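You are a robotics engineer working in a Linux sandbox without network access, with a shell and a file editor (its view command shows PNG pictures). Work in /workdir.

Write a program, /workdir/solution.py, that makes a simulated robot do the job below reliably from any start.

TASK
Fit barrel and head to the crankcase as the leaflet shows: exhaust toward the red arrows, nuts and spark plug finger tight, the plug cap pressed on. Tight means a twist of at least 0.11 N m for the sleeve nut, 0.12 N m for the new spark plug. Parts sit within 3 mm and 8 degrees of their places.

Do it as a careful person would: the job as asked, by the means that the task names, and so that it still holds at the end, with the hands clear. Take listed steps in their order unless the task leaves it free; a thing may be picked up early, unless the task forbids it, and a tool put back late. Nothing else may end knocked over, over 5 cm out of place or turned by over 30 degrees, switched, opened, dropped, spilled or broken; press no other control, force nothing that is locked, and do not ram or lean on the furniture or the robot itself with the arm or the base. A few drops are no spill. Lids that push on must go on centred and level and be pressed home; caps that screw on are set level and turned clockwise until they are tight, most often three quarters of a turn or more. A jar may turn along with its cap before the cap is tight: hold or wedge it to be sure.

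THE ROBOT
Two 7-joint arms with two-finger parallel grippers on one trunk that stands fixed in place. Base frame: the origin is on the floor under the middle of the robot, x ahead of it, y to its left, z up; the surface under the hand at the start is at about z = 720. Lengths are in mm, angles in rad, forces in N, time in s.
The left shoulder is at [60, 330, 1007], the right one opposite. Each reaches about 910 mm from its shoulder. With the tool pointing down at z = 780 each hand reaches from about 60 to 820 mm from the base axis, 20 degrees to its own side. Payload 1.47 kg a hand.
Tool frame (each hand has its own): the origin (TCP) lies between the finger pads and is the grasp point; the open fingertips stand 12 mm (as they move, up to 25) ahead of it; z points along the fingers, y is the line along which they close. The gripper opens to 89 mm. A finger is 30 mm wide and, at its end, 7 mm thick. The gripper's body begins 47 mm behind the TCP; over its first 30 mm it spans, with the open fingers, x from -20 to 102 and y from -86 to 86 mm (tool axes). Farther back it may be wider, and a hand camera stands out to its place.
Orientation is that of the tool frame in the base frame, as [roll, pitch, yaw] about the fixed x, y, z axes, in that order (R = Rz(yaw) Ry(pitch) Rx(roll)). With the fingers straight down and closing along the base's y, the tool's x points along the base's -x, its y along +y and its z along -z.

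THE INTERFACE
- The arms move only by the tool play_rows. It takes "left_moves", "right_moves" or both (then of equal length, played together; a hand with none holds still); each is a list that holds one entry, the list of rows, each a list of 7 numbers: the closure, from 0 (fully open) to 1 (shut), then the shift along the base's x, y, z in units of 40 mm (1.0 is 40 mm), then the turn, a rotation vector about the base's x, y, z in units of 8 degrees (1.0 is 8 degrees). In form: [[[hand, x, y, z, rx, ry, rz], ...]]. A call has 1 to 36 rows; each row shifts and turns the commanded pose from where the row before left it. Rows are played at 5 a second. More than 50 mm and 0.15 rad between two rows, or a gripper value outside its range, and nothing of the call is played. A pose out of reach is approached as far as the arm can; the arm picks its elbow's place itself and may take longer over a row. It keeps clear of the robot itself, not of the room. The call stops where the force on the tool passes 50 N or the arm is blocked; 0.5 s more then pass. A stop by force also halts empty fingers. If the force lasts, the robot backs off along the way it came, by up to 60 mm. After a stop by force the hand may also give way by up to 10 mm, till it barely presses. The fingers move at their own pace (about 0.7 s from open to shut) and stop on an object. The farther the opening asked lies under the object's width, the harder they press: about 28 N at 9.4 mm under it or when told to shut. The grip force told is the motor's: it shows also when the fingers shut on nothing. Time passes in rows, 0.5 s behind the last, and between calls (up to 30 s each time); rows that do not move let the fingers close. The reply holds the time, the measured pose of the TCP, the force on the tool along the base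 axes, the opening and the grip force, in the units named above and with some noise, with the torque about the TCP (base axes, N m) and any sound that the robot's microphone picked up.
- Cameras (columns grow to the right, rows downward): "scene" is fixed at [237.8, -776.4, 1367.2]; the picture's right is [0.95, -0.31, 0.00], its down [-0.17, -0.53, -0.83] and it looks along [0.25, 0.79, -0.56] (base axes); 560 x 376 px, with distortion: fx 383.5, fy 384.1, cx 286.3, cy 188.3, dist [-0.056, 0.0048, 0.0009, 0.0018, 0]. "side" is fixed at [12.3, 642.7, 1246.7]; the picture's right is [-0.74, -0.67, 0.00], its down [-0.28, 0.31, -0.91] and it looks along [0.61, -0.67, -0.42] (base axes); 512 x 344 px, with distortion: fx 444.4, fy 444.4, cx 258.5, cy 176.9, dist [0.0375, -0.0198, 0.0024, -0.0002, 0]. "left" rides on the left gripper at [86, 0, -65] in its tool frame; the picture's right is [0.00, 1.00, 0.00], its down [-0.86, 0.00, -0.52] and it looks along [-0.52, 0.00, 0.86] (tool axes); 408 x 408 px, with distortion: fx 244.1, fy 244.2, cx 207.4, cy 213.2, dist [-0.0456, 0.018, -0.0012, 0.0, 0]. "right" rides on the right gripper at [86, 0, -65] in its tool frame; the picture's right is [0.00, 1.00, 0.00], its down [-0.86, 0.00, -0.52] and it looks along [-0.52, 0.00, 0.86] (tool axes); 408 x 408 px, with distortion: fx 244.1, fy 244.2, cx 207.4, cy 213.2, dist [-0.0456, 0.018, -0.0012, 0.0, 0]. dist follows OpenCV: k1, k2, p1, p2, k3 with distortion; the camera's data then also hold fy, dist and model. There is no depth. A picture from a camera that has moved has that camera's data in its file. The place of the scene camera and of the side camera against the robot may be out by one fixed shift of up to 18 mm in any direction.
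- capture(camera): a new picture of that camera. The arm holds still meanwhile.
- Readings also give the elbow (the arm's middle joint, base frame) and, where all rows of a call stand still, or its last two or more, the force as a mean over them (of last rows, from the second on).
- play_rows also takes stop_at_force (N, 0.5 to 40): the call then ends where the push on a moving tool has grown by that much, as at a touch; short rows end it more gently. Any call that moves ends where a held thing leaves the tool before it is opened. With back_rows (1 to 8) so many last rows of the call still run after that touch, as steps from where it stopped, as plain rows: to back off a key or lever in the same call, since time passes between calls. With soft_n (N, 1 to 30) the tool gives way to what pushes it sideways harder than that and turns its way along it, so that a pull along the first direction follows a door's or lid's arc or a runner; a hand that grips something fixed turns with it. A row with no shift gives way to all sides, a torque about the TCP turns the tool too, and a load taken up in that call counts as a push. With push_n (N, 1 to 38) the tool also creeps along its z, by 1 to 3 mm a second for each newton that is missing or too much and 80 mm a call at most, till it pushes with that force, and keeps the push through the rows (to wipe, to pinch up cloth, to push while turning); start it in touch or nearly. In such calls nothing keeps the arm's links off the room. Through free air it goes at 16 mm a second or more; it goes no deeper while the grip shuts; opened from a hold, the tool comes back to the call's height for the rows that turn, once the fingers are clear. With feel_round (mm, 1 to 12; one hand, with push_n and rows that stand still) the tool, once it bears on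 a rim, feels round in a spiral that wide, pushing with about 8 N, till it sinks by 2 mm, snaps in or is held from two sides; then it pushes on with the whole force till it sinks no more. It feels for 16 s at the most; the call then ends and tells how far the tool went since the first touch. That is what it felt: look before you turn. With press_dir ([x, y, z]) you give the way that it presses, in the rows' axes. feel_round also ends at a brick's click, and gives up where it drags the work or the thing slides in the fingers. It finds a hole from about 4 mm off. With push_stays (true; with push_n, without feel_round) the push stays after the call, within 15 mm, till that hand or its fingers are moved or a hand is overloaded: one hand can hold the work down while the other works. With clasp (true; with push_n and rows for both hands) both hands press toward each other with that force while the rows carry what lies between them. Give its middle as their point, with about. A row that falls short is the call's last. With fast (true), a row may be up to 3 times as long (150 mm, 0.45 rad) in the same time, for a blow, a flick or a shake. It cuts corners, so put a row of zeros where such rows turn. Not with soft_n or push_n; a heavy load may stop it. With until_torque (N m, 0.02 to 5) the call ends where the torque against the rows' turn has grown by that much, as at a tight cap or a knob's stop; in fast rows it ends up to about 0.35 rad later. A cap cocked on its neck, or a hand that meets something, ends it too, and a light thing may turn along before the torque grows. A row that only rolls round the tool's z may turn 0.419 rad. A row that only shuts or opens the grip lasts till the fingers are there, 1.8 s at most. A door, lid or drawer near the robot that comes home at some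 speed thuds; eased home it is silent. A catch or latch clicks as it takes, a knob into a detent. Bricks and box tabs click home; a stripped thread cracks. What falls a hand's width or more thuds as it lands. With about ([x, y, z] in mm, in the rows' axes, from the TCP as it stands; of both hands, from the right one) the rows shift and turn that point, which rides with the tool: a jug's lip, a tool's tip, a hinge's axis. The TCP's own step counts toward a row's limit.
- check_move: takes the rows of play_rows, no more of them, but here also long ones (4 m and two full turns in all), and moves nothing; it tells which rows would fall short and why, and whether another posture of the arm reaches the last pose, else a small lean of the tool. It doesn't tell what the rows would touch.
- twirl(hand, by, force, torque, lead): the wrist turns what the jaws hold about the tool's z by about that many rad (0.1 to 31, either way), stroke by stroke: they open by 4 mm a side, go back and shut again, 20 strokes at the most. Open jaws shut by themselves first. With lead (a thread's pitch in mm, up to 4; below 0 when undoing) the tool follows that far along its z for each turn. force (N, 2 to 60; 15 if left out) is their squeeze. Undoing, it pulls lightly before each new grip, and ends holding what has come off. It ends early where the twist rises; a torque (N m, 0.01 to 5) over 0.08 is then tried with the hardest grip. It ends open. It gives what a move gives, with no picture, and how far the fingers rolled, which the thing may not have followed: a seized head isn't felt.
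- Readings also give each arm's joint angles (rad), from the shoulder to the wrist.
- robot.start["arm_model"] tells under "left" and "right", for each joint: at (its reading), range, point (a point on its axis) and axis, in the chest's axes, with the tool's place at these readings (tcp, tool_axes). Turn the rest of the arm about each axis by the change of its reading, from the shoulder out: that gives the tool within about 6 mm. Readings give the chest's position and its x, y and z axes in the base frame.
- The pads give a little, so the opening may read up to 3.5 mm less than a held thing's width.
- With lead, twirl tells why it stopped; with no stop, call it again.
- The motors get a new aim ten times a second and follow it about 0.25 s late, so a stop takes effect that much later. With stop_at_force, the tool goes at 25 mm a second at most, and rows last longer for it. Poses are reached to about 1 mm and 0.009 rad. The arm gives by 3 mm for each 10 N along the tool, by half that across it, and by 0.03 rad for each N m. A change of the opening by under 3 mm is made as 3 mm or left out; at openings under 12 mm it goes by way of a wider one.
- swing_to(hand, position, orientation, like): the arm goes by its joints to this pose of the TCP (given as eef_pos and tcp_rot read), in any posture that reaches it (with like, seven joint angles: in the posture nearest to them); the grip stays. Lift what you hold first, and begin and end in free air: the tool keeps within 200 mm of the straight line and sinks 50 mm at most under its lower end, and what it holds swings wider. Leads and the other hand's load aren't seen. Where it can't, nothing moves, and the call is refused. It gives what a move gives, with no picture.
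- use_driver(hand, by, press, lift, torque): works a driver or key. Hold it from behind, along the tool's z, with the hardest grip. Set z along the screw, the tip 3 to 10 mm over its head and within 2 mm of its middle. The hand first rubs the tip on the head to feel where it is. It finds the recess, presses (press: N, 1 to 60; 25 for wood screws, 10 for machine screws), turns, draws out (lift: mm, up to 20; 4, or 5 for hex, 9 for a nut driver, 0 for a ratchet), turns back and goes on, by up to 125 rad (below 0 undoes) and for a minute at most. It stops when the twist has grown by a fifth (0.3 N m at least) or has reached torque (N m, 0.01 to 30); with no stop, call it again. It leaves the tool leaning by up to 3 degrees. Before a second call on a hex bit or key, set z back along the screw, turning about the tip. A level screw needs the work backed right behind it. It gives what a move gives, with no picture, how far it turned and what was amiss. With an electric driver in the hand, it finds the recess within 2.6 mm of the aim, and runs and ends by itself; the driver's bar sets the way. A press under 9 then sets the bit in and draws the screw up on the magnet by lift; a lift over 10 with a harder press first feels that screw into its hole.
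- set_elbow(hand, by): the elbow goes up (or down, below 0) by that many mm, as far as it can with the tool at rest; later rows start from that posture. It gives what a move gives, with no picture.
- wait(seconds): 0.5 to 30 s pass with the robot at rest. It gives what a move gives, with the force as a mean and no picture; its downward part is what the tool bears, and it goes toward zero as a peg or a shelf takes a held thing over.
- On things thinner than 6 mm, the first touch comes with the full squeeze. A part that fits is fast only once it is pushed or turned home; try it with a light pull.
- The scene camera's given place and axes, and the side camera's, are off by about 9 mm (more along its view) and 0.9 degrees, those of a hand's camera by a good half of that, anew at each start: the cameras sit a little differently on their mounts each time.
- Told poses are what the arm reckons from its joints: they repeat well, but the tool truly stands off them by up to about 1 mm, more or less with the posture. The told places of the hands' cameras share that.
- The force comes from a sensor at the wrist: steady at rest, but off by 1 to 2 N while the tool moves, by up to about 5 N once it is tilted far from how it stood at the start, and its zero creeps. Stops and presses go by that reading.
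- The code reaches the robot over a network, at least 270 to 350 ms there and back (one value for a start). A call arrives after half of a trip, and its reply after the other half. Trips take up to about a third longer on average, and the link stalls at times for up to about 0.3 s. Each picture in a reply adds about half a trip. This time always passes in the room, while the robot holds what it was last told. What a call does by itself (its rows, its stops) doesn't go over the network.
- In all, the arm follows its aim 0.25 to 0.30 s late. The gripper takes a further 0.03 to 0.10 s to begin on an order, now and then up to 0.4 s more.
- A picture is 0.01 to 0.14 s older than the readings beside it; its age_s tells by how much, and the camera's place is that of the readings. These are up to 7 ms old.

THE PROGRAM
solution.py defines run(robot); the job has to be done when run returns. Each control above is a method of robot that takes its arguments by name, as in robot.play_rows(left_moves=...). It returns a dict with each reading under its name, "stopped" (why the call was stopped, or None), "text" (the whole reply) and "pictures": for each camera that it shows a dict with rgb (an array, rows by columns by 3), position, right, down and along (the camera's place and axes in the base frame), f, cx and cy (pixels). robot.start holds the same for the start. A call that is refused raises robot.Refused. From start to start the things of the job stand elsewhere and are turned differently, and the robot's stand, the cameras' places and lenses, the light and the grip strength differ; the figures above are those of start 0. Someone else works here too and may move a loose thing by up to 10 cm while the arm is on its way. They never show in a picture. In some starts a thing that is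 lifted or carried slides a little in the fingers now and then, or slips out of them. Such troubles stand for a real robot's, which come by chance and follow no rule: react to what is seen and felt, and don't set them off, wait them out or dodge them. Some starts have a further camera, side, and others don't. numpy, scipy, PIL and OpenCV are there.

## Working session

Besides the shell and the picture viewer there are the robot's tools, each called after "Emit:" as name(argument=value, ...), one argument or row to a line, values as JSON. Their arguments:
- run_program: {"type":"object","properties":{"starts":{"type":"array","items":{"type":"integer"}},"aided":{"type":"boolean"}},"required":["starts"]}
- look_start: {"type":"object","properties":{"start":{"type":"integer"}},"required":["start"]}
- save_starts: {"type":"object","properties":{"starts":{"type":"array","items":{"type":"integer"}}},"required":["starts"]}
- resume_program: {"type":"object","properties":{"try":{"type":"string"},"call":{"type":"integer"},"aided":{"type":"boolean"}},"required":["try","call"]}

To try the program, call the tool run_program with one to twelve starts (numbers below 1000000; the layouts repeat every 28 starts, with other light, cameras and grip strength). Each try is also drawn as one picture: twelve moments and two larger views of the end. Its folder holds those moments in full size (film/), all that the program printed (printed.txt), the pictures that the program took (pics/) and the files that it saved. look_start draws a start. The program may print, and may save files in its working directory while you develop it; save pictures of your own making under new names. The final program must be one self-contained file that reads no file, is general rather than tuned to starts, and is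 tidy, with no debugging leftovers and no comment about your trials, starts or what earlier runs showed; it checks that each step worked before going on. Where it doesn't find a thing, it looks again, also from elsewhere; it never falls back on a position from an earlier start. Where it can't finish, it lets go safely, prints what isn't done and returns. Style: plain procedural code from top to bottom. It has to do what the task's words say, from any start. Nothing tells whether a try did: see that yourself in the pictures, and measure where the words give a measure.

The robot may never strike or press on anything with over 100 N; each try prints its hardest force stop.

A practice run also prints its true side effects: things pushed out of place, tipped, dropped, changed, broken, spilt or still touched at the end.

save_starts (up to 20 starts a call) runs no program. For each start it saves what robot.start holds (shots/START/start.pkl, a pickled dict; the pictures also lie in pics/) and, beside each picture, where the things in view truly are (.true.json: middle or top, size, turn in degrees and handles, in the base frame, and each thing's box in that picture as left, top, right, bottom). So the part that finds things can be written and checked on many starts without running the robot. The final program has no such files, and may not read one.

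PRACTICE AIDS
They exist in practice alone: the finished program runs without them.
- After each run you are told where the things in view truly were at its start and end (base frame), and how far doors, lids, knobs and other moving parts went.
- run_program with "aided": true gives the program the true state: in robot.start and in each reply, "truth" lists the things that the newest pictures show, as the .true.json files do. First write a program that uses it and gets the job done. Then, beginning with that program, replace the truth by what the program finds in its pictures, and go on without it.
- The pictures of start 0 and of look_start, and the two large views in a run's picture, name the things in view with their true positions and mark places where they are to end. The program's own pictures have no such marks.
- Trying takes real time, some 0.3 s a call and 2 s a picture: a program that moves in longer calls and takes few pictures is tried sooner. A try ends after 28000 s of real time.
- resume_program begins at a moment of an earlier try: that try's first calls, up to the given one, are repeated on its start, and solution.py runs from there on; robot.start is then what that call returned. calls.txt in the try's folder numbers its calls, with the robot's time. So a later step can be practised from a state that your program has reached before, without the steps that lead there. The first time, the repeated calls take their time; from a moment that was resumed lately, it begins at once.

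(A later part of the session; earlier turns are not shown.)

View /tmp/a.png

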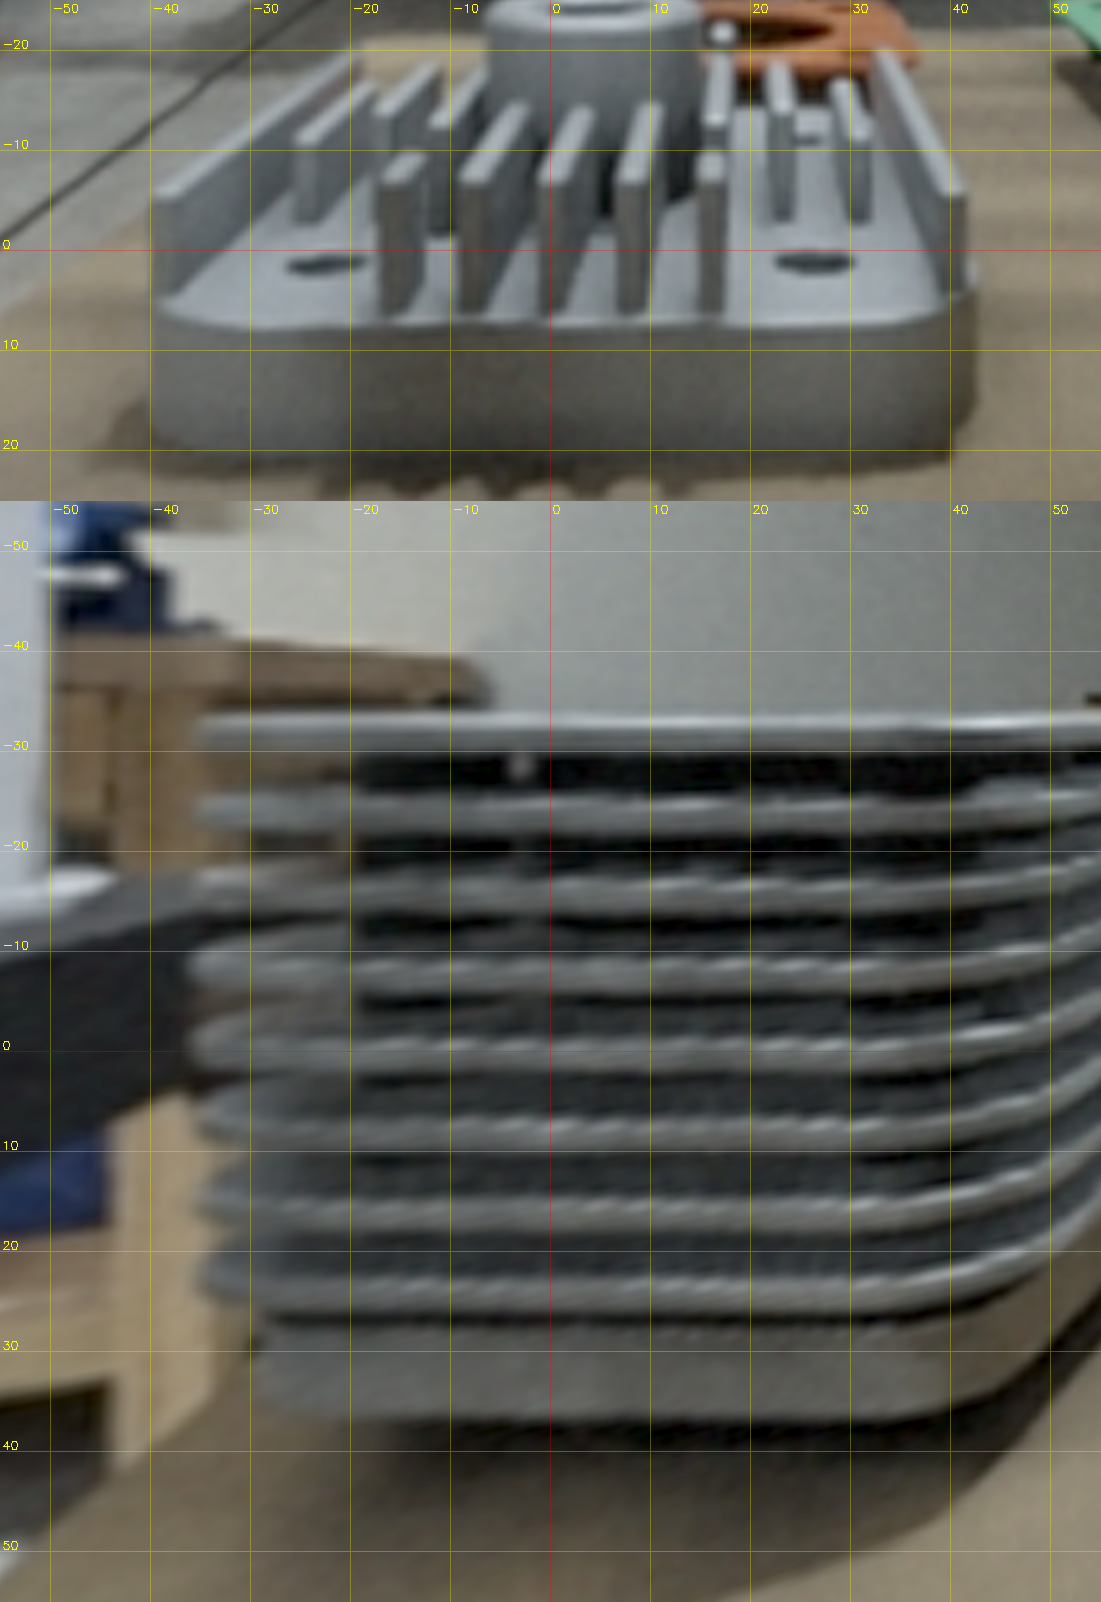

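```bash
cd /workdir; ls; ls dev runs; cat dev/geo.py; cat dev/lib.py
```

```text
dev
pics
runs
shots
solution.py
start0
truth.txt
dev:
__pycache__
base.py
geo.py
kin.py
lib.py
m1.py
m2.py
m3.py
m4.py
off0_left.npy
show.py

runs:
003_start0
004_start0
005_start0
006_start0
007_start0
008_start0
009_start0
import numpy as np, cv2, pickle
from scipy.spatial.transform import Rotation as Rot
from scipy.ndimage import map_coordinates
from scipy.optimize import least_squares
def cam_of(pic, off=None):
    R=np.array([pic['right'],pic['down'],pic['along']],float).T
    u,_,vt=np.linalg.svd(R);R=u@vt
    c=np.array(pic['position'],float)
    if off is not None:
        c=c+R@off[:3]; R=R@Rot.from_rotvec(off[3:6]).as_matrix()
    return c,R
def project(pic,P,off=None):
    c,R=cam_of(pic,off)
    q=(np.asarray(P,float)-c)@R
    z=np.maximum(q[...,2],1e-3)
    x=q[...,0]/z;y=q[...,1]/z
    k1,k2,p1,p2,k3=pic['dist']
    r2=np.minimum(x*x+y*y,4);d=1+r2*(k1+r2*(k2+r2*k3))
    return np.stack([pic['f']*(x*d+2*p1*x*y+p2*(r2+2*x*x))+pic['cx'],pic['fy']*(y*d+p1*(r2+2*y*y)+2*p2*x*y)+pic['cy']],-1)
def rays(pic,uv,off=None):
    c,R=cam_of(pic,off)
    K=np.array([[pic['f'],0,pic['cx']],[0,pic['fy'],pic['cy']],[0,0,1]])
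    xy=cv2.undistortPoints(np.asarray(uv,float).reshape(-1,1,2),K,np.array(pic['dist'],float)).reshape(-1,2)
    return c,np.c_[xy,np.ones(len(xy))]@R.T
def on_plane(pic,uv,z,off=None):
    c,d=rays(pic,uv,off)
    return c+d*((z-c[2])/d[:,2])[:,None]
def ortho(pic,o,ex,ey,half,res,off=None):
    """picture of the plane through o; columns along ex, rows along ey"""
    hx,hy=(half,half) if np.isscalar(half) else half
    a=np.arange(-hx,hx+1e-6,res);b=np.arange(-hy,hy+1e-6,res)
    P=np.array(o,float)+a[None,:,None]*np.array(ex,float)+b[:,None,None]*np.array(ey,float)
    uv=project(pic,P,off).astype(np.float32)
    return cv2.remap(pic['rgb'],uv[...,0],uv[...,1],cv2.INTER_CUBIC)
def grid(im,half,res,step=10):
    im=im[:,:,::-1].copy()
    hx,hy=(half,half) if np.isscalar(half) else half
    ov=im.copy()
    for v in range(-(int(hx)//step)*step,int(hx)+1,step):
        x=int(round((v+hx)/res));cv2.line(ov,(x,0),(x,im.shape[0]),(0,255,255) if v else (0,0,255),1);cv2.putText(im,str(v),(x+2,12),0,0.4,(0,255,255));cv2.putText(ov,str(v),(x+2,12),0,0.4,(0,255,255))
    for v in range(-(int(hy)//step)*step,int(hy)+1,step):
        y=int(round((v+hy)/res));cv2.line(ov,(0,y),(im.shape[1],y),(0,255,255) if v else (0,0,255),1);cv2.putText(im,str(v),(2,y-2),0,0.4,(0,255,255));cv2.putText(ov,str(v),(2,y-2),0,0.4,(0,255,255))
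    return cv2.addWeighted(im,0.7,ov,0.3,0)
def load(*fs):
    P={}
    for f in fs: P.update({k:v[0] for k,v in pickle.load(open(f,'rb')).items()})
    return P
def gam(im,g=0.6): return (255*(im/255.)**g).astype(np.uint8)

def circle(r,z=0.,c=(0,0),n=24,out=1):
    a=(np.arange(n)+.5)*2*np.pi/n
    N=np.c_[np.cos(a),np.sin(a),0*a]
    return np.c_[N*r+[c[0],c[1],z],N*out]
def rsquare(hx,hy,r,z=0.,n=10,nc=3):
    o=[]
    for k,(a,b) in enumerate([(hx,hy),(hy,hx)]*2):
        Rk=Rot.from_euler('z',90*k,degrees=True).as_matrix()
        t=np.linspace(-1,1,n+2)[1:-1]*(b-r)
        P=np.c_[a+0*t,t,z+0*t];N=np.tile([1.,0,0],(n,1))
        if nc:
            an=(np.arange(nc)+.5)*np.pi/2/nc;Nc=np.c_[np.cos(an),np.sin(an),0*an]
            P=np.r_[P,Nc*r+[a-r,b-r,z]];N=np.r_[N,Nc]
        o.append(np.c_[P@Rk.T,N@Rk.T])
    return np.vstack(o)
CORN=[(27,27),(-27,27),(-27,-27),(27,-27)]
def xf(x,M):
    R=Rot.from_rotvec(x[3:6]).as_matrix()
    return M[:,:3]@R.T+x[:3],M[:,3:6]@R.T
def find_edges(F,pic,P,N,off,span,T=None):
    uv=project(pic,P,off)
    if T is None: T=np.cross(N,[0,0,1.])
    t=project(pic,P+0.2*T,off)-uv;n=np.c_[t[:,1],-t[:,0]];n/=np.linalg.norm(n,axis=1)[:,None]+1e-9
    n*=np.sign(((project(pic,P+0.2*N,off)-uv)*n).sum(1))[:,None]
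    s=np.arange(-span-1,span+1.01,0.25)
    q=uv[:,None]+s[None,:,None]*n[:,None]
    tt=np.c_[-n[:,1],n[:,0]][:,None]
    v=sum(map_coordinates(F,[(q+k*tt)[...,1],(q+k*tt)[...,0]],order=1,mode='nearest') for k in(-.7,0,.7))/3
    g=v[:,:-6]-v[:,6:];sc=s[3:-3]
    k=g[:,1:-1].argmax(1)+1;i=np.arange(len(k))
    pk=g[i,k]
    w=np.maximum(g-0.5*pk[:,None],0)*(np.abs(np.arange(g.shape[1])[None]-k[:,None])<=6)
    d=(w*sc).sum(1)/(w.sum(1)+1e-9)
    ok=(uv>2).all(1)&(uv[:,0]<F.shape[1]-3)&(uv[:,1]<F.shape[0]-3)&(k>1)&(k<g.shape[1]-2)
    return uv+d[:,None]*n,n,np.where(ok,pk,0)
import sys; sys.path.insert(0,'/workdir/dev')
import os,time,pickle
from geo import *
S={'cmd':{},'g':{'left':0.,'right':0.},'pics':{}}
def rot(axis, deg): return Rot.from_euler(axis, deg, degrees=True).as_matrix()
DOWN=np.diag([1.,-1.,-1.])
def tool(yaw=0.,tilt=0.):
    """camera on the side that yaw points to; tilt>0 leans the fingers that way"""
    return rot('z',yaw)@rot('y',-tilt)@DOWN
def tip(w): return 12.2-42.04+np.sqrt(55**2-(w/2-8.935)**2)
def clo(w): return float(np.clip(1-w/88.8,0,1))
def pose(h):
    r=S['r'];return np.array(r[h+'_eef_pos'],float),Rot.from_euler('xyz',r[h+'_tcp_rot']).as_matrix()
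def init(robot):
    S['robot']=robot;S['r']=robot.start
    if 'left_eef_pos' not in S['r']: S['r']=robot.wait(seconds=0.5)
    for h in('left','right'):
        S['cmd'][h]=pose(h);S['g'][h]=clo(S['r'][h+'_gripper_width']) if S['r'][h+'_grip_force']<5 else 1.
def play(h,steps,**kw):
    rows=[[float(g),*map(float,np.array(d)/40),*map(float,np.degrees(w)/8)] for g,d,w in steps]
    r=S['r']=S['robot'].play_rows(**{h+'_moves':[rows]},**kw)
    p,R=S['cmd'][h]
    for g,d,w in steps: p=p+d;R=Rot.from_rotvec(w).as_matrix()@R
    S['g'][h]=steps[-1][0]
    pm,Rm=pose(h)
    if r['stopped'] or np.linalg.norm(pm-p)>4 or set(kw)&{'about','push_n','soft_n'}: p,R=pm,Rm
    S['cmd'][h]=(p,R)
    return r
def move(h,p,R=None,w=None,step=40.,ang=0.14,hold=0,**kw):
    p0,R0=S['cmd'][h]
    if R is None:R=R0
    g=S['g'][h] if w is None else clo(w)
    d=np.array(p,float)-p0;v=Rot.from_matrix(R@R0.T).as_rotvec()
    n=int(max(1,np.ceil(np.linalg.norm(d)/step),np.ceil(np.linalg.norm(v)/ang)))
    st=[(g,d/n,v/n)]*n+[(g,d*0,v*0)]*hold
    while st:
        r=play(h,st[:36],**kw);st=st[36:]
        if r['stopped']:break
    return r
def shift(h,d,**kw): return move(h,S['cmd'][h][0]+np.array(d,float),**kw)
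def grip(h,w,n=2): return play(h,[(clo(w),np.zeros(3),np.zeros(3))]*n)
def fine(h,p,R,tol=0.3,pt=(0,0,0),n=12):
    goal=np.array(p)+R@np.array(pt,float)
    move(h,p,R)
    for i in range(n):
        pm,Rm=pose(h);e=goal-pm-Rm@np.array(pt,float)
        if np.hypot(*e[:2])<tol and abs(e[2])<0.7:break
        shift(h,e*0.7+np.random.normal(0,0.1,3))
    print('fine',i,e.round(2))
def snap(cam,name):
    pic=S['robot'].capture(camera=cam)['pictures'][cam]
    S['pics'][name]=(pic,{k:v for k,v in S['r'].items() if k!='pictures'})
    pickle.dump(S['pics'],open('pics.pkl','wb'))
    return pic
def look_pose(target,dist,R):
    return np.array(target,float)-R@np.array([-0.517,0,0.856])*dist-R@np.array([86.,0,-65])
def say(h,tag=''):
    r=S['r'];print(tag,r['clock'],r[h+'_eef_pos'],'F',r[h+'_contact_force'],'T',r[h+'_wrist_torque'],'w',r[h+'_gripper_width'],r[h+'_grip_force'],(r['stopped'] or '')[:90],{k:v for k,v in r.items() if 'sound' in k or 'heard' in k})
def extra():
    print('  |',' / '.join(l for l in S['r']['text'].split('\n') if not l.startswith(('left_','right_','clock','chest','left joints','right joints'))))
def truth(*names):
    r=S['robot'].capture(camera='scene')
    t=r.get('truth',[]); t=t['things'] if isinstance(t,dict) else t
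    for a in t:
        if any(n in a['name'] for n in names): print('   TRUE',a['name'],a['centre'],a['yaw'],a['tilt'],a['foot_top_z'])
def fit(pics,M,x0,off,spans=(8,5,3,2,2),dof=(0,1,2,3,4,5),prior=None):
    x=np.array(x0,float);dof=list(dof)
    for span in spans:
        E=[]
        for pic in pics:
            F=np.sqrt(pic['rgb'].astype(np.float32).mean(2))
            e,n,g=find_edges(F,pic,*xf(x,M),off,span)
            E.append((pic,e,n,g>0.3*np.percentile(g,70)+1e-6))
        def res(y):
            z=x.copy();z[dof]=y;P=xf(z,M)[0]
            return np.concatenate([((project(pic,P,off)-e)*n).sum(1)[ok] for pic,e,n,ok in E])
        s=least_squares(res,x[dof],loss='cauchy',f_scale=span/8,x_scale='jac');x[dof]=s.x
    return x,np.median(np.abs(s.fun)),(np.abs(s.fun)<0.5).sum()/len(M)/len(pics)
def holes(r,z=0.): return np.vstack([circle(r,z,c,n=14,out=-1) for c in CORN])
BARREL=np.vstack([rsquare(44.9,44.9,16),circle(23.4,n=40,out=-1),holes(4.3)])
```

```bash
cd /workdir; cat dev/kin.py; cat solution.py; cat dev/show.py; tail -30 runs/008*/calls.txt; cat runs/008*/printed.txt | tail -60
```

```text
import numpy as np, pickle
from scipy.spatial.transform import Rotation as Rot
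from base import *
class Arm:
    def __init__(s, st, h):
        m=st['arm_model'][h]
        s.at=np.array(m['at']); s.lo,s.hi=np.array(m['range']).T
        s.pt=np.array(m['point'])+st['chest position']; s.ax=np.array(m['axis']); s.ax/=np.linalg.norm(s.ax,axis=1)[:,None]
        s.tcp=np.array(m['tcp'])+st['chest position']; s.R=np.array(m['tool_axes']).T
    def fk(s,q):
        R=np.eye(3);t=np.zeros(3);P=[];A=[]
        Rs=Rot.from_rotvec(s.ax*(np.array(q)-s.at)[:,None]).as_matrix()
        for i in range(7):
            P.append(R@s.pt[i]+t);A.append(R@s.ax[i])
            t=t+R@(s.pt[i]-Rs[i]@s.pt[i]);R=R@Rs[i]
        return R@s.tcp+t,R@s.R,np.array(P),np.array(A)
    def ik(s,p,R,q0,it=60):
        q=np.array(q0,float)
        for k in range(it):
            pp,RR,P,A=s.fk(q)
            e=np.r_[p-pp,300*Rot.from_matrix(R@RR.T).as_rotvec()]
            if np.linalg.norm(e)<0.05: break
            J=np.vstack([np.cross(A,pp-P).T,300*A.T])
            free=np.ones(7,bool)
            for _ in range(3):
                Jf=J*free
                dq=Jf.T@np.linalg.solve(Jf@Jf.T+np.eye(6)*100,e)
                bad=((q<=s.lo)&(dq<0))|((q>=s.hi)&(dq>0))
                if not bad.any():break
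                free&=~bad
            dq*=min(1,0.4/max(1e-9,np.abs(dq).max()))
            q=np.clip(q+dq,s.lo,s.hi)
        return q,np.linalg.norm(e)
if __name__=='__main__':
    st=pickle.load(open('/workdir/shots/0/start.pkl','rb'))
    for h in('left','right'):
        a=Arm(st,h)
        print(h,np.linalg.norm(a.pt[3]-a.pt[0]),np.linalg.norm(a.pt[4]-a.pt[3]),a.pt[4]-a.tcp)
    P=pickle.load(open('/workdir/runs/004_start0/pics.pkl','rb'))
    a=Arm(st,'left')
    for n,(pic,r) in P.items():
        print(n,a.fk(r['left_joint angles'])[0].round(1),r['left_eef_pos'])
    a=Arm(st,'right')
    for z in (760,800,850,900,940,960,980,1000,1020,1050):
        out=[]
        for tilt in (0,10,20,45):
            q=a.at.copy()
            for d in range(400,1000,4):
                q,e=a.ik(np.array([60+d,-330,z]),tool(0,tilt),q)
                if e>1:break
            out.append(d-4)
        print(z,out)
import sys; sys.path.insert(0,'/workdir/dev')
from lib import *
def run(robot):
    init(robot)
    off=np.load('/workdir/dev/off0_left.npy')
    h='left'
    move(h,[450,250,1000],tool(270,0))
    x=np.array([415.2,160.3,815,0,0,np.radians(24)])
    k=0
    for az,tilt,D in [(90,0,28),(90,0,36),(90,10,14),(90,18,14),(90,18,22),(90,28,12),(90,28,20),(90,40,12),(45,0,28),(45,15,18),(45,15,26)]:
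        k+=1
        R=tool(np.degrees(x[5]),10)
        move(h,look_pose(x[:3],160,R),R,w=50)
        x,m,f=fit([snap(h,'look%d'%k)],BARREL,x,off,dof=(0,1,2,5),spans=(16,12,8,5,3,2))
        Rb=Rot.from_rotvec(x[3:]).as_matrix();Rg=Rb@rot('z',az-90);R=Rg@tool(0,tilt)
        t=np.radians(tilt)
        # tip centre so that the finger's part below the rim is centred
        Dl=D+15*np.sin(t); lo=-15*np.cos(t)-Dl*np.tan(t); hi=min(15*np.cos(t),D/np.tan(t+1e-6))
        a=(hi-lo)/2; din=np.sqrt(23.4**2-a*a); dout=45 if az==90 else 57
        T=x[:3]+Rg@[-(lo+hi)/2,(din+dout)/2,-D]
        p=T-R@[0,0,tip(dout-din)]
        z=R[:,2]
        move(h,p+[0,0,45],R,w=dout-din+14)
        move(h,p,R,step=5,stop_at_force=5)
        if S['r']['stopped']: say(h,'blocked'); shift(h,[0,0,60]); continue
        grip(h,0,4)
        y,m,f=fit([snap(h,'grip%d'%k)],BARREL,x,off,spans=(12,8,5,3,2))
        ang=lambda y:np.degrees((Rot.from_matrix(Rg.T)*Rot.from_rotvec(y[3:])*Rot.from_matrix(Rb.T@Rg)).as_rotvec()).round(1)
        print('==',az,tilt,D,'w',S['r']['left_gripper_width'],round(dout-din,1),'gripped',ang(y),round(f,2))
        shift(h,[0,0,24],step=3,hold=3)
        y=x.copy();y[2]+=21
        y,m,f=fit([snap(h,'lift%d'%k)],BARREL,y,off,spans=(20,14,10,8,5,3,2));print('   lifted',ang(y),(y[:3]-x[:3]).round(1),round(f,2),S['r']['left_gripper_width'])
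        shift(h,[0,0,60],step=30);shift(h,[0,0,-60],step=30);robot.wait(seconds=8)
        y,m,f=fit([snap(h,'lift%db'%k)],BARREL,y,off,spans=(10,8,5,3,2));print('   later ',ang(y),(y[:3]-x[:3]).round(1),round(f,2))
        pm,Rm=pose(h);Ry=Rot.from_rotvec(y[3:]).as_matrix();inh=Rm.T@(y[:3]-pm);Rn=Rb@Ry.T@Rm
        if f<0.3: Rn=R
        move(h,x[:3]+[0,0,10]-Rn@inh,Rn,step=5,ang=0.05)
        shift(h,[0,0,-16],step=1.5,stop_at_force=5)
        grip(h,dout-din+12,3);shift(h,[0,0,50],step=15)
import sys,pickle,cv2,numpy as np
def sheet(pk,names,out,scale=2,cols=2,crop=None):
    P=pickle.load(open(pk,'rb'))
    if not names: names=list(P)
    ims=[]
    for n in names:
        im=P[n][0]['rgb'][:,:,::-1].copy()
        if crop: im=im[crop[1]:crop[3],crop[0]:crop[2]]
        im=cv2.resize(im,None,fx=scale,fy=scale,interpolation=cv2.INTER_CUBIC)
        cv2.putText(im,n,(5,18),0,0.6,(0,255,255),1)
        ims.append(im)
    H=max(i.shape[0] for i in ims);W=max(i.shape[1] for i in ims)
    ims=[cv2.copyMakeBorder(i,0,H-i.shape[0],0,W-i.shape[1],0) for i in ims]
    while len(ims)%cols: ims.append(np.zeros_like(ims[0]))
    cv2.imwrite(out,np.vstack([np.hstack(ims[i:i+cols]) for i in range(0,len(ims),cols)]))
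if __name__=='__main__':
    a=sys.argv
    sheet(a[1],a[5:],a[2],float(a[3]),int(a[4]))
61 77.3 s capture
62 78.7 s play_rows
63 81.1 s play_rows
64 82.9 s play_rows
65 83.2 s capture
66 85.8 s play_rows
67 86.1 s capture
68 86.6 s capture
69 89.8 s play_rows
70 93.9 s play_rows
71 94.3 s capture
72 94.8 s capture
73 96.0 s play_rows
74 97.0 s play_rows
75 97.3 s capture
76 99.3 s play_rows
77 101.2 s play_rows
78 103.0 s play_rows
79 104.8 s play_rows
80 106.7 s play_rows
81 108.5 s play_rows
82 110.4 s play_rows
83 112.2 s play_rows
84 114.0 s play_rows
85 115.9 s play_rows
86 117.7 s play_rows
87 119.6 s play_rows
88 119.9 s capture
89 120.4 s capture
90 120.8 s capture
 6.7 [398.2, -247.7, 1053.1] F [0.4, 0.4, 0.4] T [-0.06, 0.05, 0.0] w 88.8 0.2  {}
fine 11 [ 0.33  0.   -0.68]
fine 11 [ 0.33 -0.8  -0.48]
grip 44.1 [610.8, 160.2, 753.3] F [0.2, -0.1, -0.1] T [0.01, 0.03, 0.0] w 80.0 16.2  {}
lift 45.4 [610.3, 161.3, 772.9] F [0.2, -0.1, -0.4] T [0.01, 0.0, 0.0] w 80.0 16.0  {}
   TRUE base gasket [612.0, 160.0, 764.0] -90.0 0 [764.0, 765.0]
fine 6 [-0.19 -0.2   0.6 ]
hover 56.3 [540.9, -24.4, 951.0] F [0.0, -0.1, -0.1] T [0.03, 0.0, 0.0] w 80.0 16.4  {}
   TRUE base gasket [543.0, -25.0, 943.0] -90.0 0 [942.0, 944.0]
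   TRUE crankcase [543.0, -25.0, 835.0] -90.0 0 [732.0, 938.0]
in 61.6 [540.7, -24.4, 936.0] F [-0.2, 0.0, 0.0] T [0.0, -0.02, 0.0] w 80.0 16.2  {}
  | 
down 66.5 [540.7, -23.9, 897.6] F [-0.5, 0.4, 0.2] T [0.0, -0.02, 0.0] w 80.0 16.1 stopped in row 15 (left hand): the force on the tool changed by as much as was asked; the  {}
  | stopped in row 15 (left hand): the force on the tool changed by as much as was asked; the commanded pose now lies on the row's line, as far along as the tool got
   TRUE base gasket [542.0, -25.0, 889.0] -90.0 0 [888.0, 890.0]
   TRUE crankcase [543.0, -25.0, 835.0] -90.0 0 [732.0, 938.0]
open 69.7 [540.8, -23.9, 897.6] F [-0.1, 0.0, -0.3] T [0.01, -0.01, 0.0] w 88.8 0.1  {}
  | 
   TRUE base gasket [542.0, -25.0, 829.0] -90.0 0 [828.0, 829.0]
   TRUE crankcase [543.0, -25.0, 835.0] -90.0 0 [732.0, 938.0]
 73.3 [540.3, -24.4, 997.7] F [0.1, -0.1, -0.2] T [0.02, 0.01, -0.01] w 88.8 0.1  {}
[4.15075413e+02 1.59713908e+02 8.14342227e+02 0.00000000e+00
 0.00000000e+00 4.19989804e-01] 0.10437101736963204 0.8513513513513513
in bore 81.1 [402.2, 186.6, 814.9] F [0.2, 0.1, 0.0] T [-0.02, 0.03, 0.0] w 48.8 0.1  {}
grip 82.9 [402.1, 186.5, 815.0] F [-1.4, -0.6, 0.3] T [0.02, 0.07, -0.06] w 28.0 28.3  {}
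lift 85.8 [401.6, 186.9, 835.3] F [-0.1, 0.1, -6.8] T [0.17, 0.09, -0.01] w 27.5 28.0  {}
  | 
[415.36589116 158.18399141 830.99744688] [ 3.57683248 -7.89359774 26.5596626 ] 0.23297612679015095 0.6283783783783784
   TRUE cylinder barrel [409.0, 155.0, 788.0] -63.0 9 [738.0, 839.0]
hover 93.9 [544.9, 7.7, 1030.7] F [-0.2, 0.0, -6.2] T [0.21, -0.07, 0.0] w 27.5 28.5  {}
[ 542.99610987  -24.65703335 1026.63140371] [-0.36669276  0.12058422  0.30321523] 0.2245990124452704 0.527027027027027
   TRUE cylinder barrel [530.0, -26.0, 986.0] -90.0 0 [944.0, 1027.0]
fine 1 [-0.16  0.03  0.43]
down 99.3 [544.4, 8.2, 1017.8] F [-0.1, 0.0, -6.3] T [0.23, -0.02, 0.0] w 27.5 28.0  {}
down 101.2 [545.1, 8.7, 1007.4] F [0.3, 0.0, -6.6] T [0.23, 0.04, -0.01] w 27.5 27.2  {}
down 103.0 [545.2, 8.4, 997.7] F [0.1, 0.0, -6.6] T [0.16, 0.01, -0.01] w 27.5 27.9  {}
down 104.8 [545.4, 8.5, 987.9] F [0.3, -0.3, -6.8] T [0.21, 0.03, -0.01] w 27.5 27.9  {}
down 106.7 [544.6, 8.6, 978.1] F [0.1, -0.6, -6.1] T [0.2, 0.0, -0.02] w 27.5 27.7  {}
down 108.5 [544.9, 8.7, 967.7] F [-0.2, -0.7, -6.7] T [0.21, -0.06, -0.02] w 27.5 27.7  {}
down 110.4 [545.2, 8.8, 958.2] F [-0.5, -0.1, -6.5] T [0.22, -0.02, -0.03] w 27.5 27.6  {}
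down 112.2 [545.1, 8.4, 947.2] F [-0.1, -0.6, -6.7] T [0.19, -0.01, 0.0] w 27.5 28.2  {}
down 114.0 [545.2, 8.3, 937.8] F [-0.1, -0.2, -6.3] T [0.17, -0.01, 0.0] w 27.5 27.7  {}
down 115.9 [544.7, 8.5, 927.3] F [0.1, -0.5, -6.5] T [0.18, 0.0, 0.0] w 27.2 28.1  {}
down 117.7 [545.1, 8.6, 917.5] F [0.5, -0.5, -6.6] T [0.18, 0.05, 0.01] w 27.2 28.1  {}
down 119.6 [545.0, 8.3, 907.6] F [-0.1, -0.6, -6.6] T [0.14, -0.04, 0.0] w 27.2 28.0  {}
   TRUE base gasket [543.0, -25.0, 829.0] -90.0 0 [828.0, 829.0]
   TRUE cylinder barrel [531.0, -25.0, 863.0] -90.0 0 [821.0, 905.0]
   TRUE crankcase [543.0, -25.0, 835.0] -90.0 0 [732.0, 938.0]
```

View /workdir/start0/pics/000_scene.png

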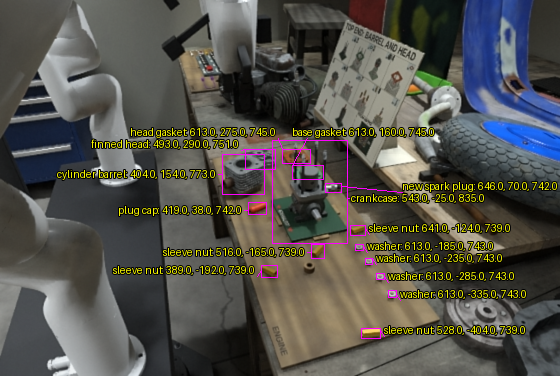

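```bash
cd /workdir; head -70 truth.txt; ls shots/0/pics; cat shots/0/pics/000_scene.true.json | head -c 2500; ls runs/008_start0
```

```text
== 0 ['scene', 'right', 'left', 'side'] [370.1, 128.9, 1166.8] [350.7, -173.9, 1141.6] [-0.1, -0.1, 1006.9] [(376, 560, 3), (408, 408, 3), (408, 408, 3), (344, 512, 3)] 244.1
    base gasket [613.0, 160.0, 745.0] [80.0, 80.0, 2.0] -90.0 0 [744.0, 745.0]
    cylinder barrel [404.0, 154.0, 773.0] [90.0, 115.0, 83.0] -66.0 0 [732.0, 815.0]
    head gasket [613.0, 275.0, 745.0] [76.0, 76.0, 2.0] -90.0 0 [744.0, 745.0]
    finned head [493.0, 290.0, 751.0] [90.0, 90.0, 38.0] -90.0 0 [732.0, 770.0]
    washer [613.0, -185.0, 743.0] [17.0, 17.0, 2.0] -90.0 0 [742.0, 744.0]
    washer [613.0, -235.0, 743.0] [17.0, 17.0, 2.0] -90.0 0 [742.0, 744.0]
    washer [613.0, -285.0, 743.0] [17.0, 17.0, 2.0] -90.0 0 [742.0, 744.0]
    washer [613.0, -335.0, 743.0] [17.0, 17.0, 2.0] -90.0 0 [742.0, 744.0]
    sleeve nut [389.0, -192.0, 739.0] [14.0, 16.0, 34.0] -153.0 90 [732.0, 746.0]
    sleeve nut [516.0, -165.0, 739.0] [14.0, 16.0, 34.0] -55.0 90 [732.0, 746.0]
    sleeve nut [528.0, -404.0, 739.0] [14.0, 16.0, 34.0] 65.0 90 [732.0, 746.0]
    sleeve nut [641.0, -124.0, 739.0] [14.0, 16.0, 34.0] -85.0 90 [732.0, 746.0]
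    new spark plug [646.0, 70.0, 742.0] [21.0, 24.0, 67.0] 164.0 90 [732.0, 753.0]
    plug cap [419.0, 38.0, 742.0] [20.0, 20.0, 52.0] -164.0 90 [732.0, 752.0]
    crankcase [543.0, -25.0, 835.0] [180.0, 150.0, 206.0] -90.0 0 [732.0, 938.0]
== 1 ['scene', 'right', 'left', 'side'] [377.1, 483.7, 1140.2] [384.4, 75.6, 1061.5] [-0.1, -0.0, 1006.9] [(376, 560, 3), (408, 408, 3), (408, 408, 3), (344, 512, 3)] 244.1
    base gasket [463.0, 510.0, 745.0] [80.0, 80.0, 2.0] -90.0 0 [744.0, 745.0]
    cylinder barrel [311.0, 635.0, 773.0] [90.0, 115.0, 83.0] 177.0 0 [732.0, 815.0]
    head gasket [463.0, 625.0, 745.0] [76.0, 76.0, 2.0] -90.0 0 [744.0, 745.0]
    finned head [243.0, 342.0, 751.0] [90.0, 90.0, 38.0] 12.0 0 [732.0, 770.0]
    washer [463.0, 165.0, 743.0] [17.0, 17.0, 2.0] -90.0 0 [742.0, 744.0]
    washer [463.0, 115.0, 743.0] [17.0, 17.0, 2.0] -90.0 0 [742.0, 744.0]
    washer [463.0, 65.0, 743.0] [17.0, 17.0, 2.0] -90.0 0 [742.0, 744.0]
    washer [463.0, 15.0, 743.0] [17.0, 17.0, 2.0] -90.0 0 [742.0, 744.0]
    sleeve nut [246.0, 9.0, 739.0] [14.0, 16.0, 34.0] 25.0 90 [732.0, 746.0]
    sleeve nut [546.0, 304.0, 737.0] [14.0, 16.0, 34.0] 2.0 180 [720.0, 754.0]
    sleeve nut [386.0, -9.0, 739.0] [14.0, 16.0, 34.0] 12.0 90 [732.0, 746.0]
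    sleeve nut [433.0, 169.0, 739.0] [14.0, 16.0, 34.0] -2.0 90 [732.0, 746.0]
    new spark plug [536.0, 71.0, 735.0] [21.0, 24.0, 67.0] -8.0 74 [714.0, 756.0]
    plug cap [297.0, 6.0, 742.0] [20.0, 20.0, 52.0] 74.0 90 [732.0, 752.0]
    leaflet [642.0, 515.0, 995.0] [420.0, 136.0, 290.0] -90.0 0 [850.0, 1140.0]
    hammer [686.0, 123.0, 861.0] [237.0, 77.0, 22.0] -93.0 0 [850.0, 872.0]
== 2 ['scene', 'right', 'left', 'side'] [351.7, 172.6, 1146.7] [359.2, -154.4, 1118.8] [0.0, -0.2, 1006.8] [(376, 560, 3), (408, 408, 3), (408, 408, 3), (344, 512, 3)] 244.1
    base gasket [563.0, 210.0, 745.0] [80.0, 80.0, 2.0] -90.0 0 [744.0, 745.0]
    cylinder barrel [426.0, 205.0, 773.0] [90.0, 115.0, 83.0] -90.0 0 [732.0, 815.0]
    head gasket [563.0, 325.0, 745.0] [76.0, 76.0, 2.0] -90.0 0 [744.0, 745.0]
    finned head [396.0, 325.0, 751.0] [90.0, 90.0, 38.0] -153.0 0 [732.0, 770.0]
    washer [563.0, -135.0, 743.0] [17.0, 17.0, 2.0] -90.0 0 [742.0, 744.0]
    washer [563.0, -185.0, 743.0] [17.0, 17.0, 2.0] -90.0 0 [742.0, 744.0]
    washer [563.0, -235.0, 743.0] [17.0, 17.0, 2.0] -90.0 0 [742.0, 744.0]
    washer [563.0, -285.0, 743.0] [17.0, 17.0, 2.0] -90.0 0 [742.0, 744.0]
    sleeve nut [466.0, -130.0, 739.0] [14.0, 16.0, 34.0] 145.0 90 [732.0, 746.0]
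    sleeve nut [608.0, -11.0, 739.0] [14.0, 16.0, 34.0] 50.0 90 [732.0, 746.0]
    sleeve nut [421.0, -279.0, 739.0] [14.0, 16.0, 34.0] -104.0 90 [732.0, 746.0]
    sleeve nut [460.0, -329.0, 739.0] [14.0, 16.0, 34.0] 137.0 90 [732.0, 746.0]
    new spark plug [390.0, -73.0, 742.0] [21.0, 24.0, 67.0] 103.0 90 [732.0, 753.0]
    plug cap [353.0, -204.0, 742.0] [20.0, 20.0, 52.0] -116.0 90 [732.0, 752.0]
    crankcase [493.0, 25.0, 835.0] [180.0, 150.0, 206.0] -90.0 0 [732.0, 938.0]
    leaflet [742.0, 215.0, 995.0] [420.0, 136.0, 290.0] -90.0 0 [850.0, 1140.0]
== 3 ['scene', 'right', 'left', 'side'] [433.0, 162.2, 1060.3] [411.1, -212.2, 1098.5] [0.0, 0.1, 1007.0] [(376, 560, 3), (408, 408, 3), (408, 408, 3), (344, 512, 3)] 244.1
    base gasket [763.0, 160.0, 745.0] [80.0, 80.0, 2.0] -90.0 0 [744.0, 745.0]
    cylinder barrel [626.0, 155.0, 773.0] [90.0, 115.0, 83.0] -90.0 0 [732.0, 815.0]
    head gasket [763.0, 275.0, 745.0] [76.0, 76.0, 2.0] -90.0 0 [744.0, 745.0]
    finned head [659.0, 329.0, 751.0] [90.0, 90.0, 38.0] 90.0 0 [732.0, 770.0]
    washer [763.0, -185.0, 743.0] [17.0, 17.0, 2.0] -90.0 0 [742.0, 744.0]
    washer [763.0, -235.0, 743.0] [17.0, 17.0, 2.0] -90.0 0 [742.0, 744.0]
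    washer [763.0, -285.0, 743.0] [17.0, 17.0, 2.0] -90.0 0 [742.0, 744.0]
    washer [763.0, -335.0, 743.0] [17.0, 17.0, 2.0] -90.0 0 [742.0, 744.0]
    sleeve nut [857.0, -29.0, 727.0] [14.0, 16.0, 34.0] 7.0 90 [720.0, 734.0]
    sleeve nut [747.0, -404.0, 739.0] [14.0, 16.0, 34.0] -53.0 90 [732.0, 746.0]
    sleeve nut [654.0, -340.0, 739.0] [14.0, 16.0, 34.0] -132.0 90 [732.0, 746.0]
    sleeve nut [562.0, -235.0, 739.0] [14.0, 16.0, 34.0] -6.0 90 [732.0, 746.0]
    new spark plug [556.0, 8.0, 742.0] [21.0, 24.0, 67.0] -123.0 90 [732.0, 753.0]
    plug cap [634.0, -156.0, 742.0] [20.0, 20.0, 52.0] -61.0 90 [732.0, 752.0]
    crankcase [693.0, -25.0, 835.0] [180.0, 150.0, 206.0] -90.0 0 [732.0, 938.0]
    engine board [663.0, -25.0, 734.0] [780.0, 330.0, 28.0] -90.0 0 [720.0, 748.0]
== 4 ['scene', 'right', 'left', 'side'] [363.6, 146.2, 1095.5] [459.8, -656.1, 1106.5] [-0.1, 0.1, 1007.1] [(376, 560, 3), (408, 408, 3), (408, 408, 3), (344, 512, 3)] 244.1
    base gasket [763.0, 210.0, 745.0] [80.0, 80.0, 2.0] -90.0 0 [744.0, 745.0]
    cylinder barrel [553.0, 158.0, 773.0] [90.0, 115.0, 83.0] 4.0 0 [732.0, 815.0]
000_left.json
000_left.png
000_left.true.json
000_right.json
000_right.png
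000_right.true.json
000_scene.json
000_scene.png
000_scene.true.json
000_side.json
000_side.png
000_side.true.json
{"time_s": 0.0, "things": [{"name": "base gasket", "centre": [613.0, 160.0, 745.0], "size": [80.0, 80.0, 2.0], "yaw": -90.0, "tilt": 0, "foot_top_z": [744.0, 745.0], "box": [292, 165, 323, 179]}, {"name": "cylinder barrel", "centre": [404.0, 154.0, 773.0], "size": [90.0, 115.0, 83.0], "yaw": -66.0, "tilt": 0, "foot_top_z": [732.0, 815.0], "box": [222, 154, 264, 194]}, {"name": "head gasket", "centre": [613.0, 275.0, 745.0], "size": [76.0, 76.0, 2.0], "yaw": -90.0, "tilt": 0, "foot_top_z": [744.0, 745.0], "box": [282, 149, 310, 163]}, {"name": "finned head", "centre": [493.0, 290.0, 751.0], "size": [90.0, 90.0, 38.0], "yaw": -90.0, "tilt": 0, "foot_top_z": [732.0, 770.0], "box": [245, 149, 275, 169]}, {"name": "washer", "centre": [613.0, -185.0, 743.0], "size": [17.0, 17.0, 2.0], "yaw": -90.0, "tilt": 0, "foot_top_z": [742.0, 744.0], "box": [355, 244, 363, 250]}, {"name": "washer", "centre": [613.0, -235.0, 743.0], "size": [17.0, 17.0, 2.0], "yaw": -90.0, "tilt": 0, "foot_top_z": [742.0, 744.0], "box": [365, 258, 372, 264]}, {"name": "washer", "centre": [613.0, -285.0, 743.0], "size": [17.0, 17.0, 2.0], "yaw": -90.0, "tilt": 0, "foot_top_z": [742.0, 744.0], "box": [376, 273, 384, 279]}, {"name": "washer", "centre": [613.0, -335.0, 743.0], "size": [17.0, 17.0, 2.0], "yaw": -90.0, "tilt": 0, "foot_top_z": [742.0, 744.0], "box": [388, 290, 396, 297]}, {"name": "sleeve nut", "centre": [389.0, -192.0, 739.0], "size": [14.0, 16.0, 34.0], "yaw": -153.0, "tilt": 90, "foot_top_z": [732.0, 746.0], "box": [261, 265, 277, 277]}, {"name": "sleeve nut", "centre": [516.0, -165.0, 739.0], "size": [14.0, 16.0, 34.0], "yaw": -55.0, "tilt": 90, "foot_top_z": [732.0, 746.0], "box":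 [311, 244, 324, 258]}, {"name": "sleeve nut", "centre": [528.0, -404.0, 739.0], "size": [14.0, 16.0, 34.0], "yaw": 65.0, "tilt": 90, "foot_top_z": [732.0, 746.0], "box": [361, 328, 380, 338]}, {"name": "sleeve nut", "centre": [641.0, -124.0, 739.0], "size": [14.0, 16.0, 34.0], "yaw": -85.0, "tilt": 90, "foot_top_z": [732.0, 746.0], "box": [350, 225, 365, 235]}, {"name": "new spark plug", "centre": [646.0, 70.0, 742.0], "size": [21.0, 24.0, 67.0], "yaw": 164.0, "tilt": 90, "foot_top_z": [732.0, 753.0], "box": [325, 183, 341, 192]}, {"name": "plug cap", "centre": [419.0, 38.0, 742.0], "size": [20.0, 20.0, 52.0], "yaw": -164.0, "tilt": 90, "foot_top_z": [732.0, 752.0], "box": [248, 202, 266, 214]}, {"name": "crankcase", "centre": [543.0, -25.0, 835.0], "size": [180.0, 150.0, 206.0], "yaw": -90.0, "tiltcalls.txt
film
film.png
pics
pics.pkl
printed.txt
solution.py
```

Emit:
save_starts(
  starts=[28,29,31,56,57,59,1000,1001],
)

```text
shots/28: start.pkl, pics/000_scene.true.json, pics/000_right.true.json, pics/000_left.true.json, pics/000_side.true.json
shots/29: start.pkl, pics/000_scene.true.json, pics/000_right.true.json, pics/000_left.true.json, pics/000_side.true.json
shots/31: start.pkl, pics/000_scene.true.json, pics/000_right.true.json, pics/000_left.true.json, pics/000_side.true.json
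shots/56: start.pkl, pics/000_scene.true.json, pics/000_right.true.json, pics/000_left.true.json, pics/000_side.true.json
shots/57: start.pkl, pics/000_scene.true.json, pics/000_right.true.json, pics/000_left.true.json, pics/000_side.true.json
shots/59: start.pkl, pics/000_scene.true.json, pics/000_right.true.json, pics/000_left.true.json, pics/000_side.true.json
shots/1000: start.pkl, pics/000_scene.true.json, pics/000_right.true.json, pics/000_left.true.json, pics/000_side.true.json
shots/1001: start.pkl, pics/000_scene.true.json, pics/000_right.true.json, pics/000_left.true.json, pics/000_side.true.json
```

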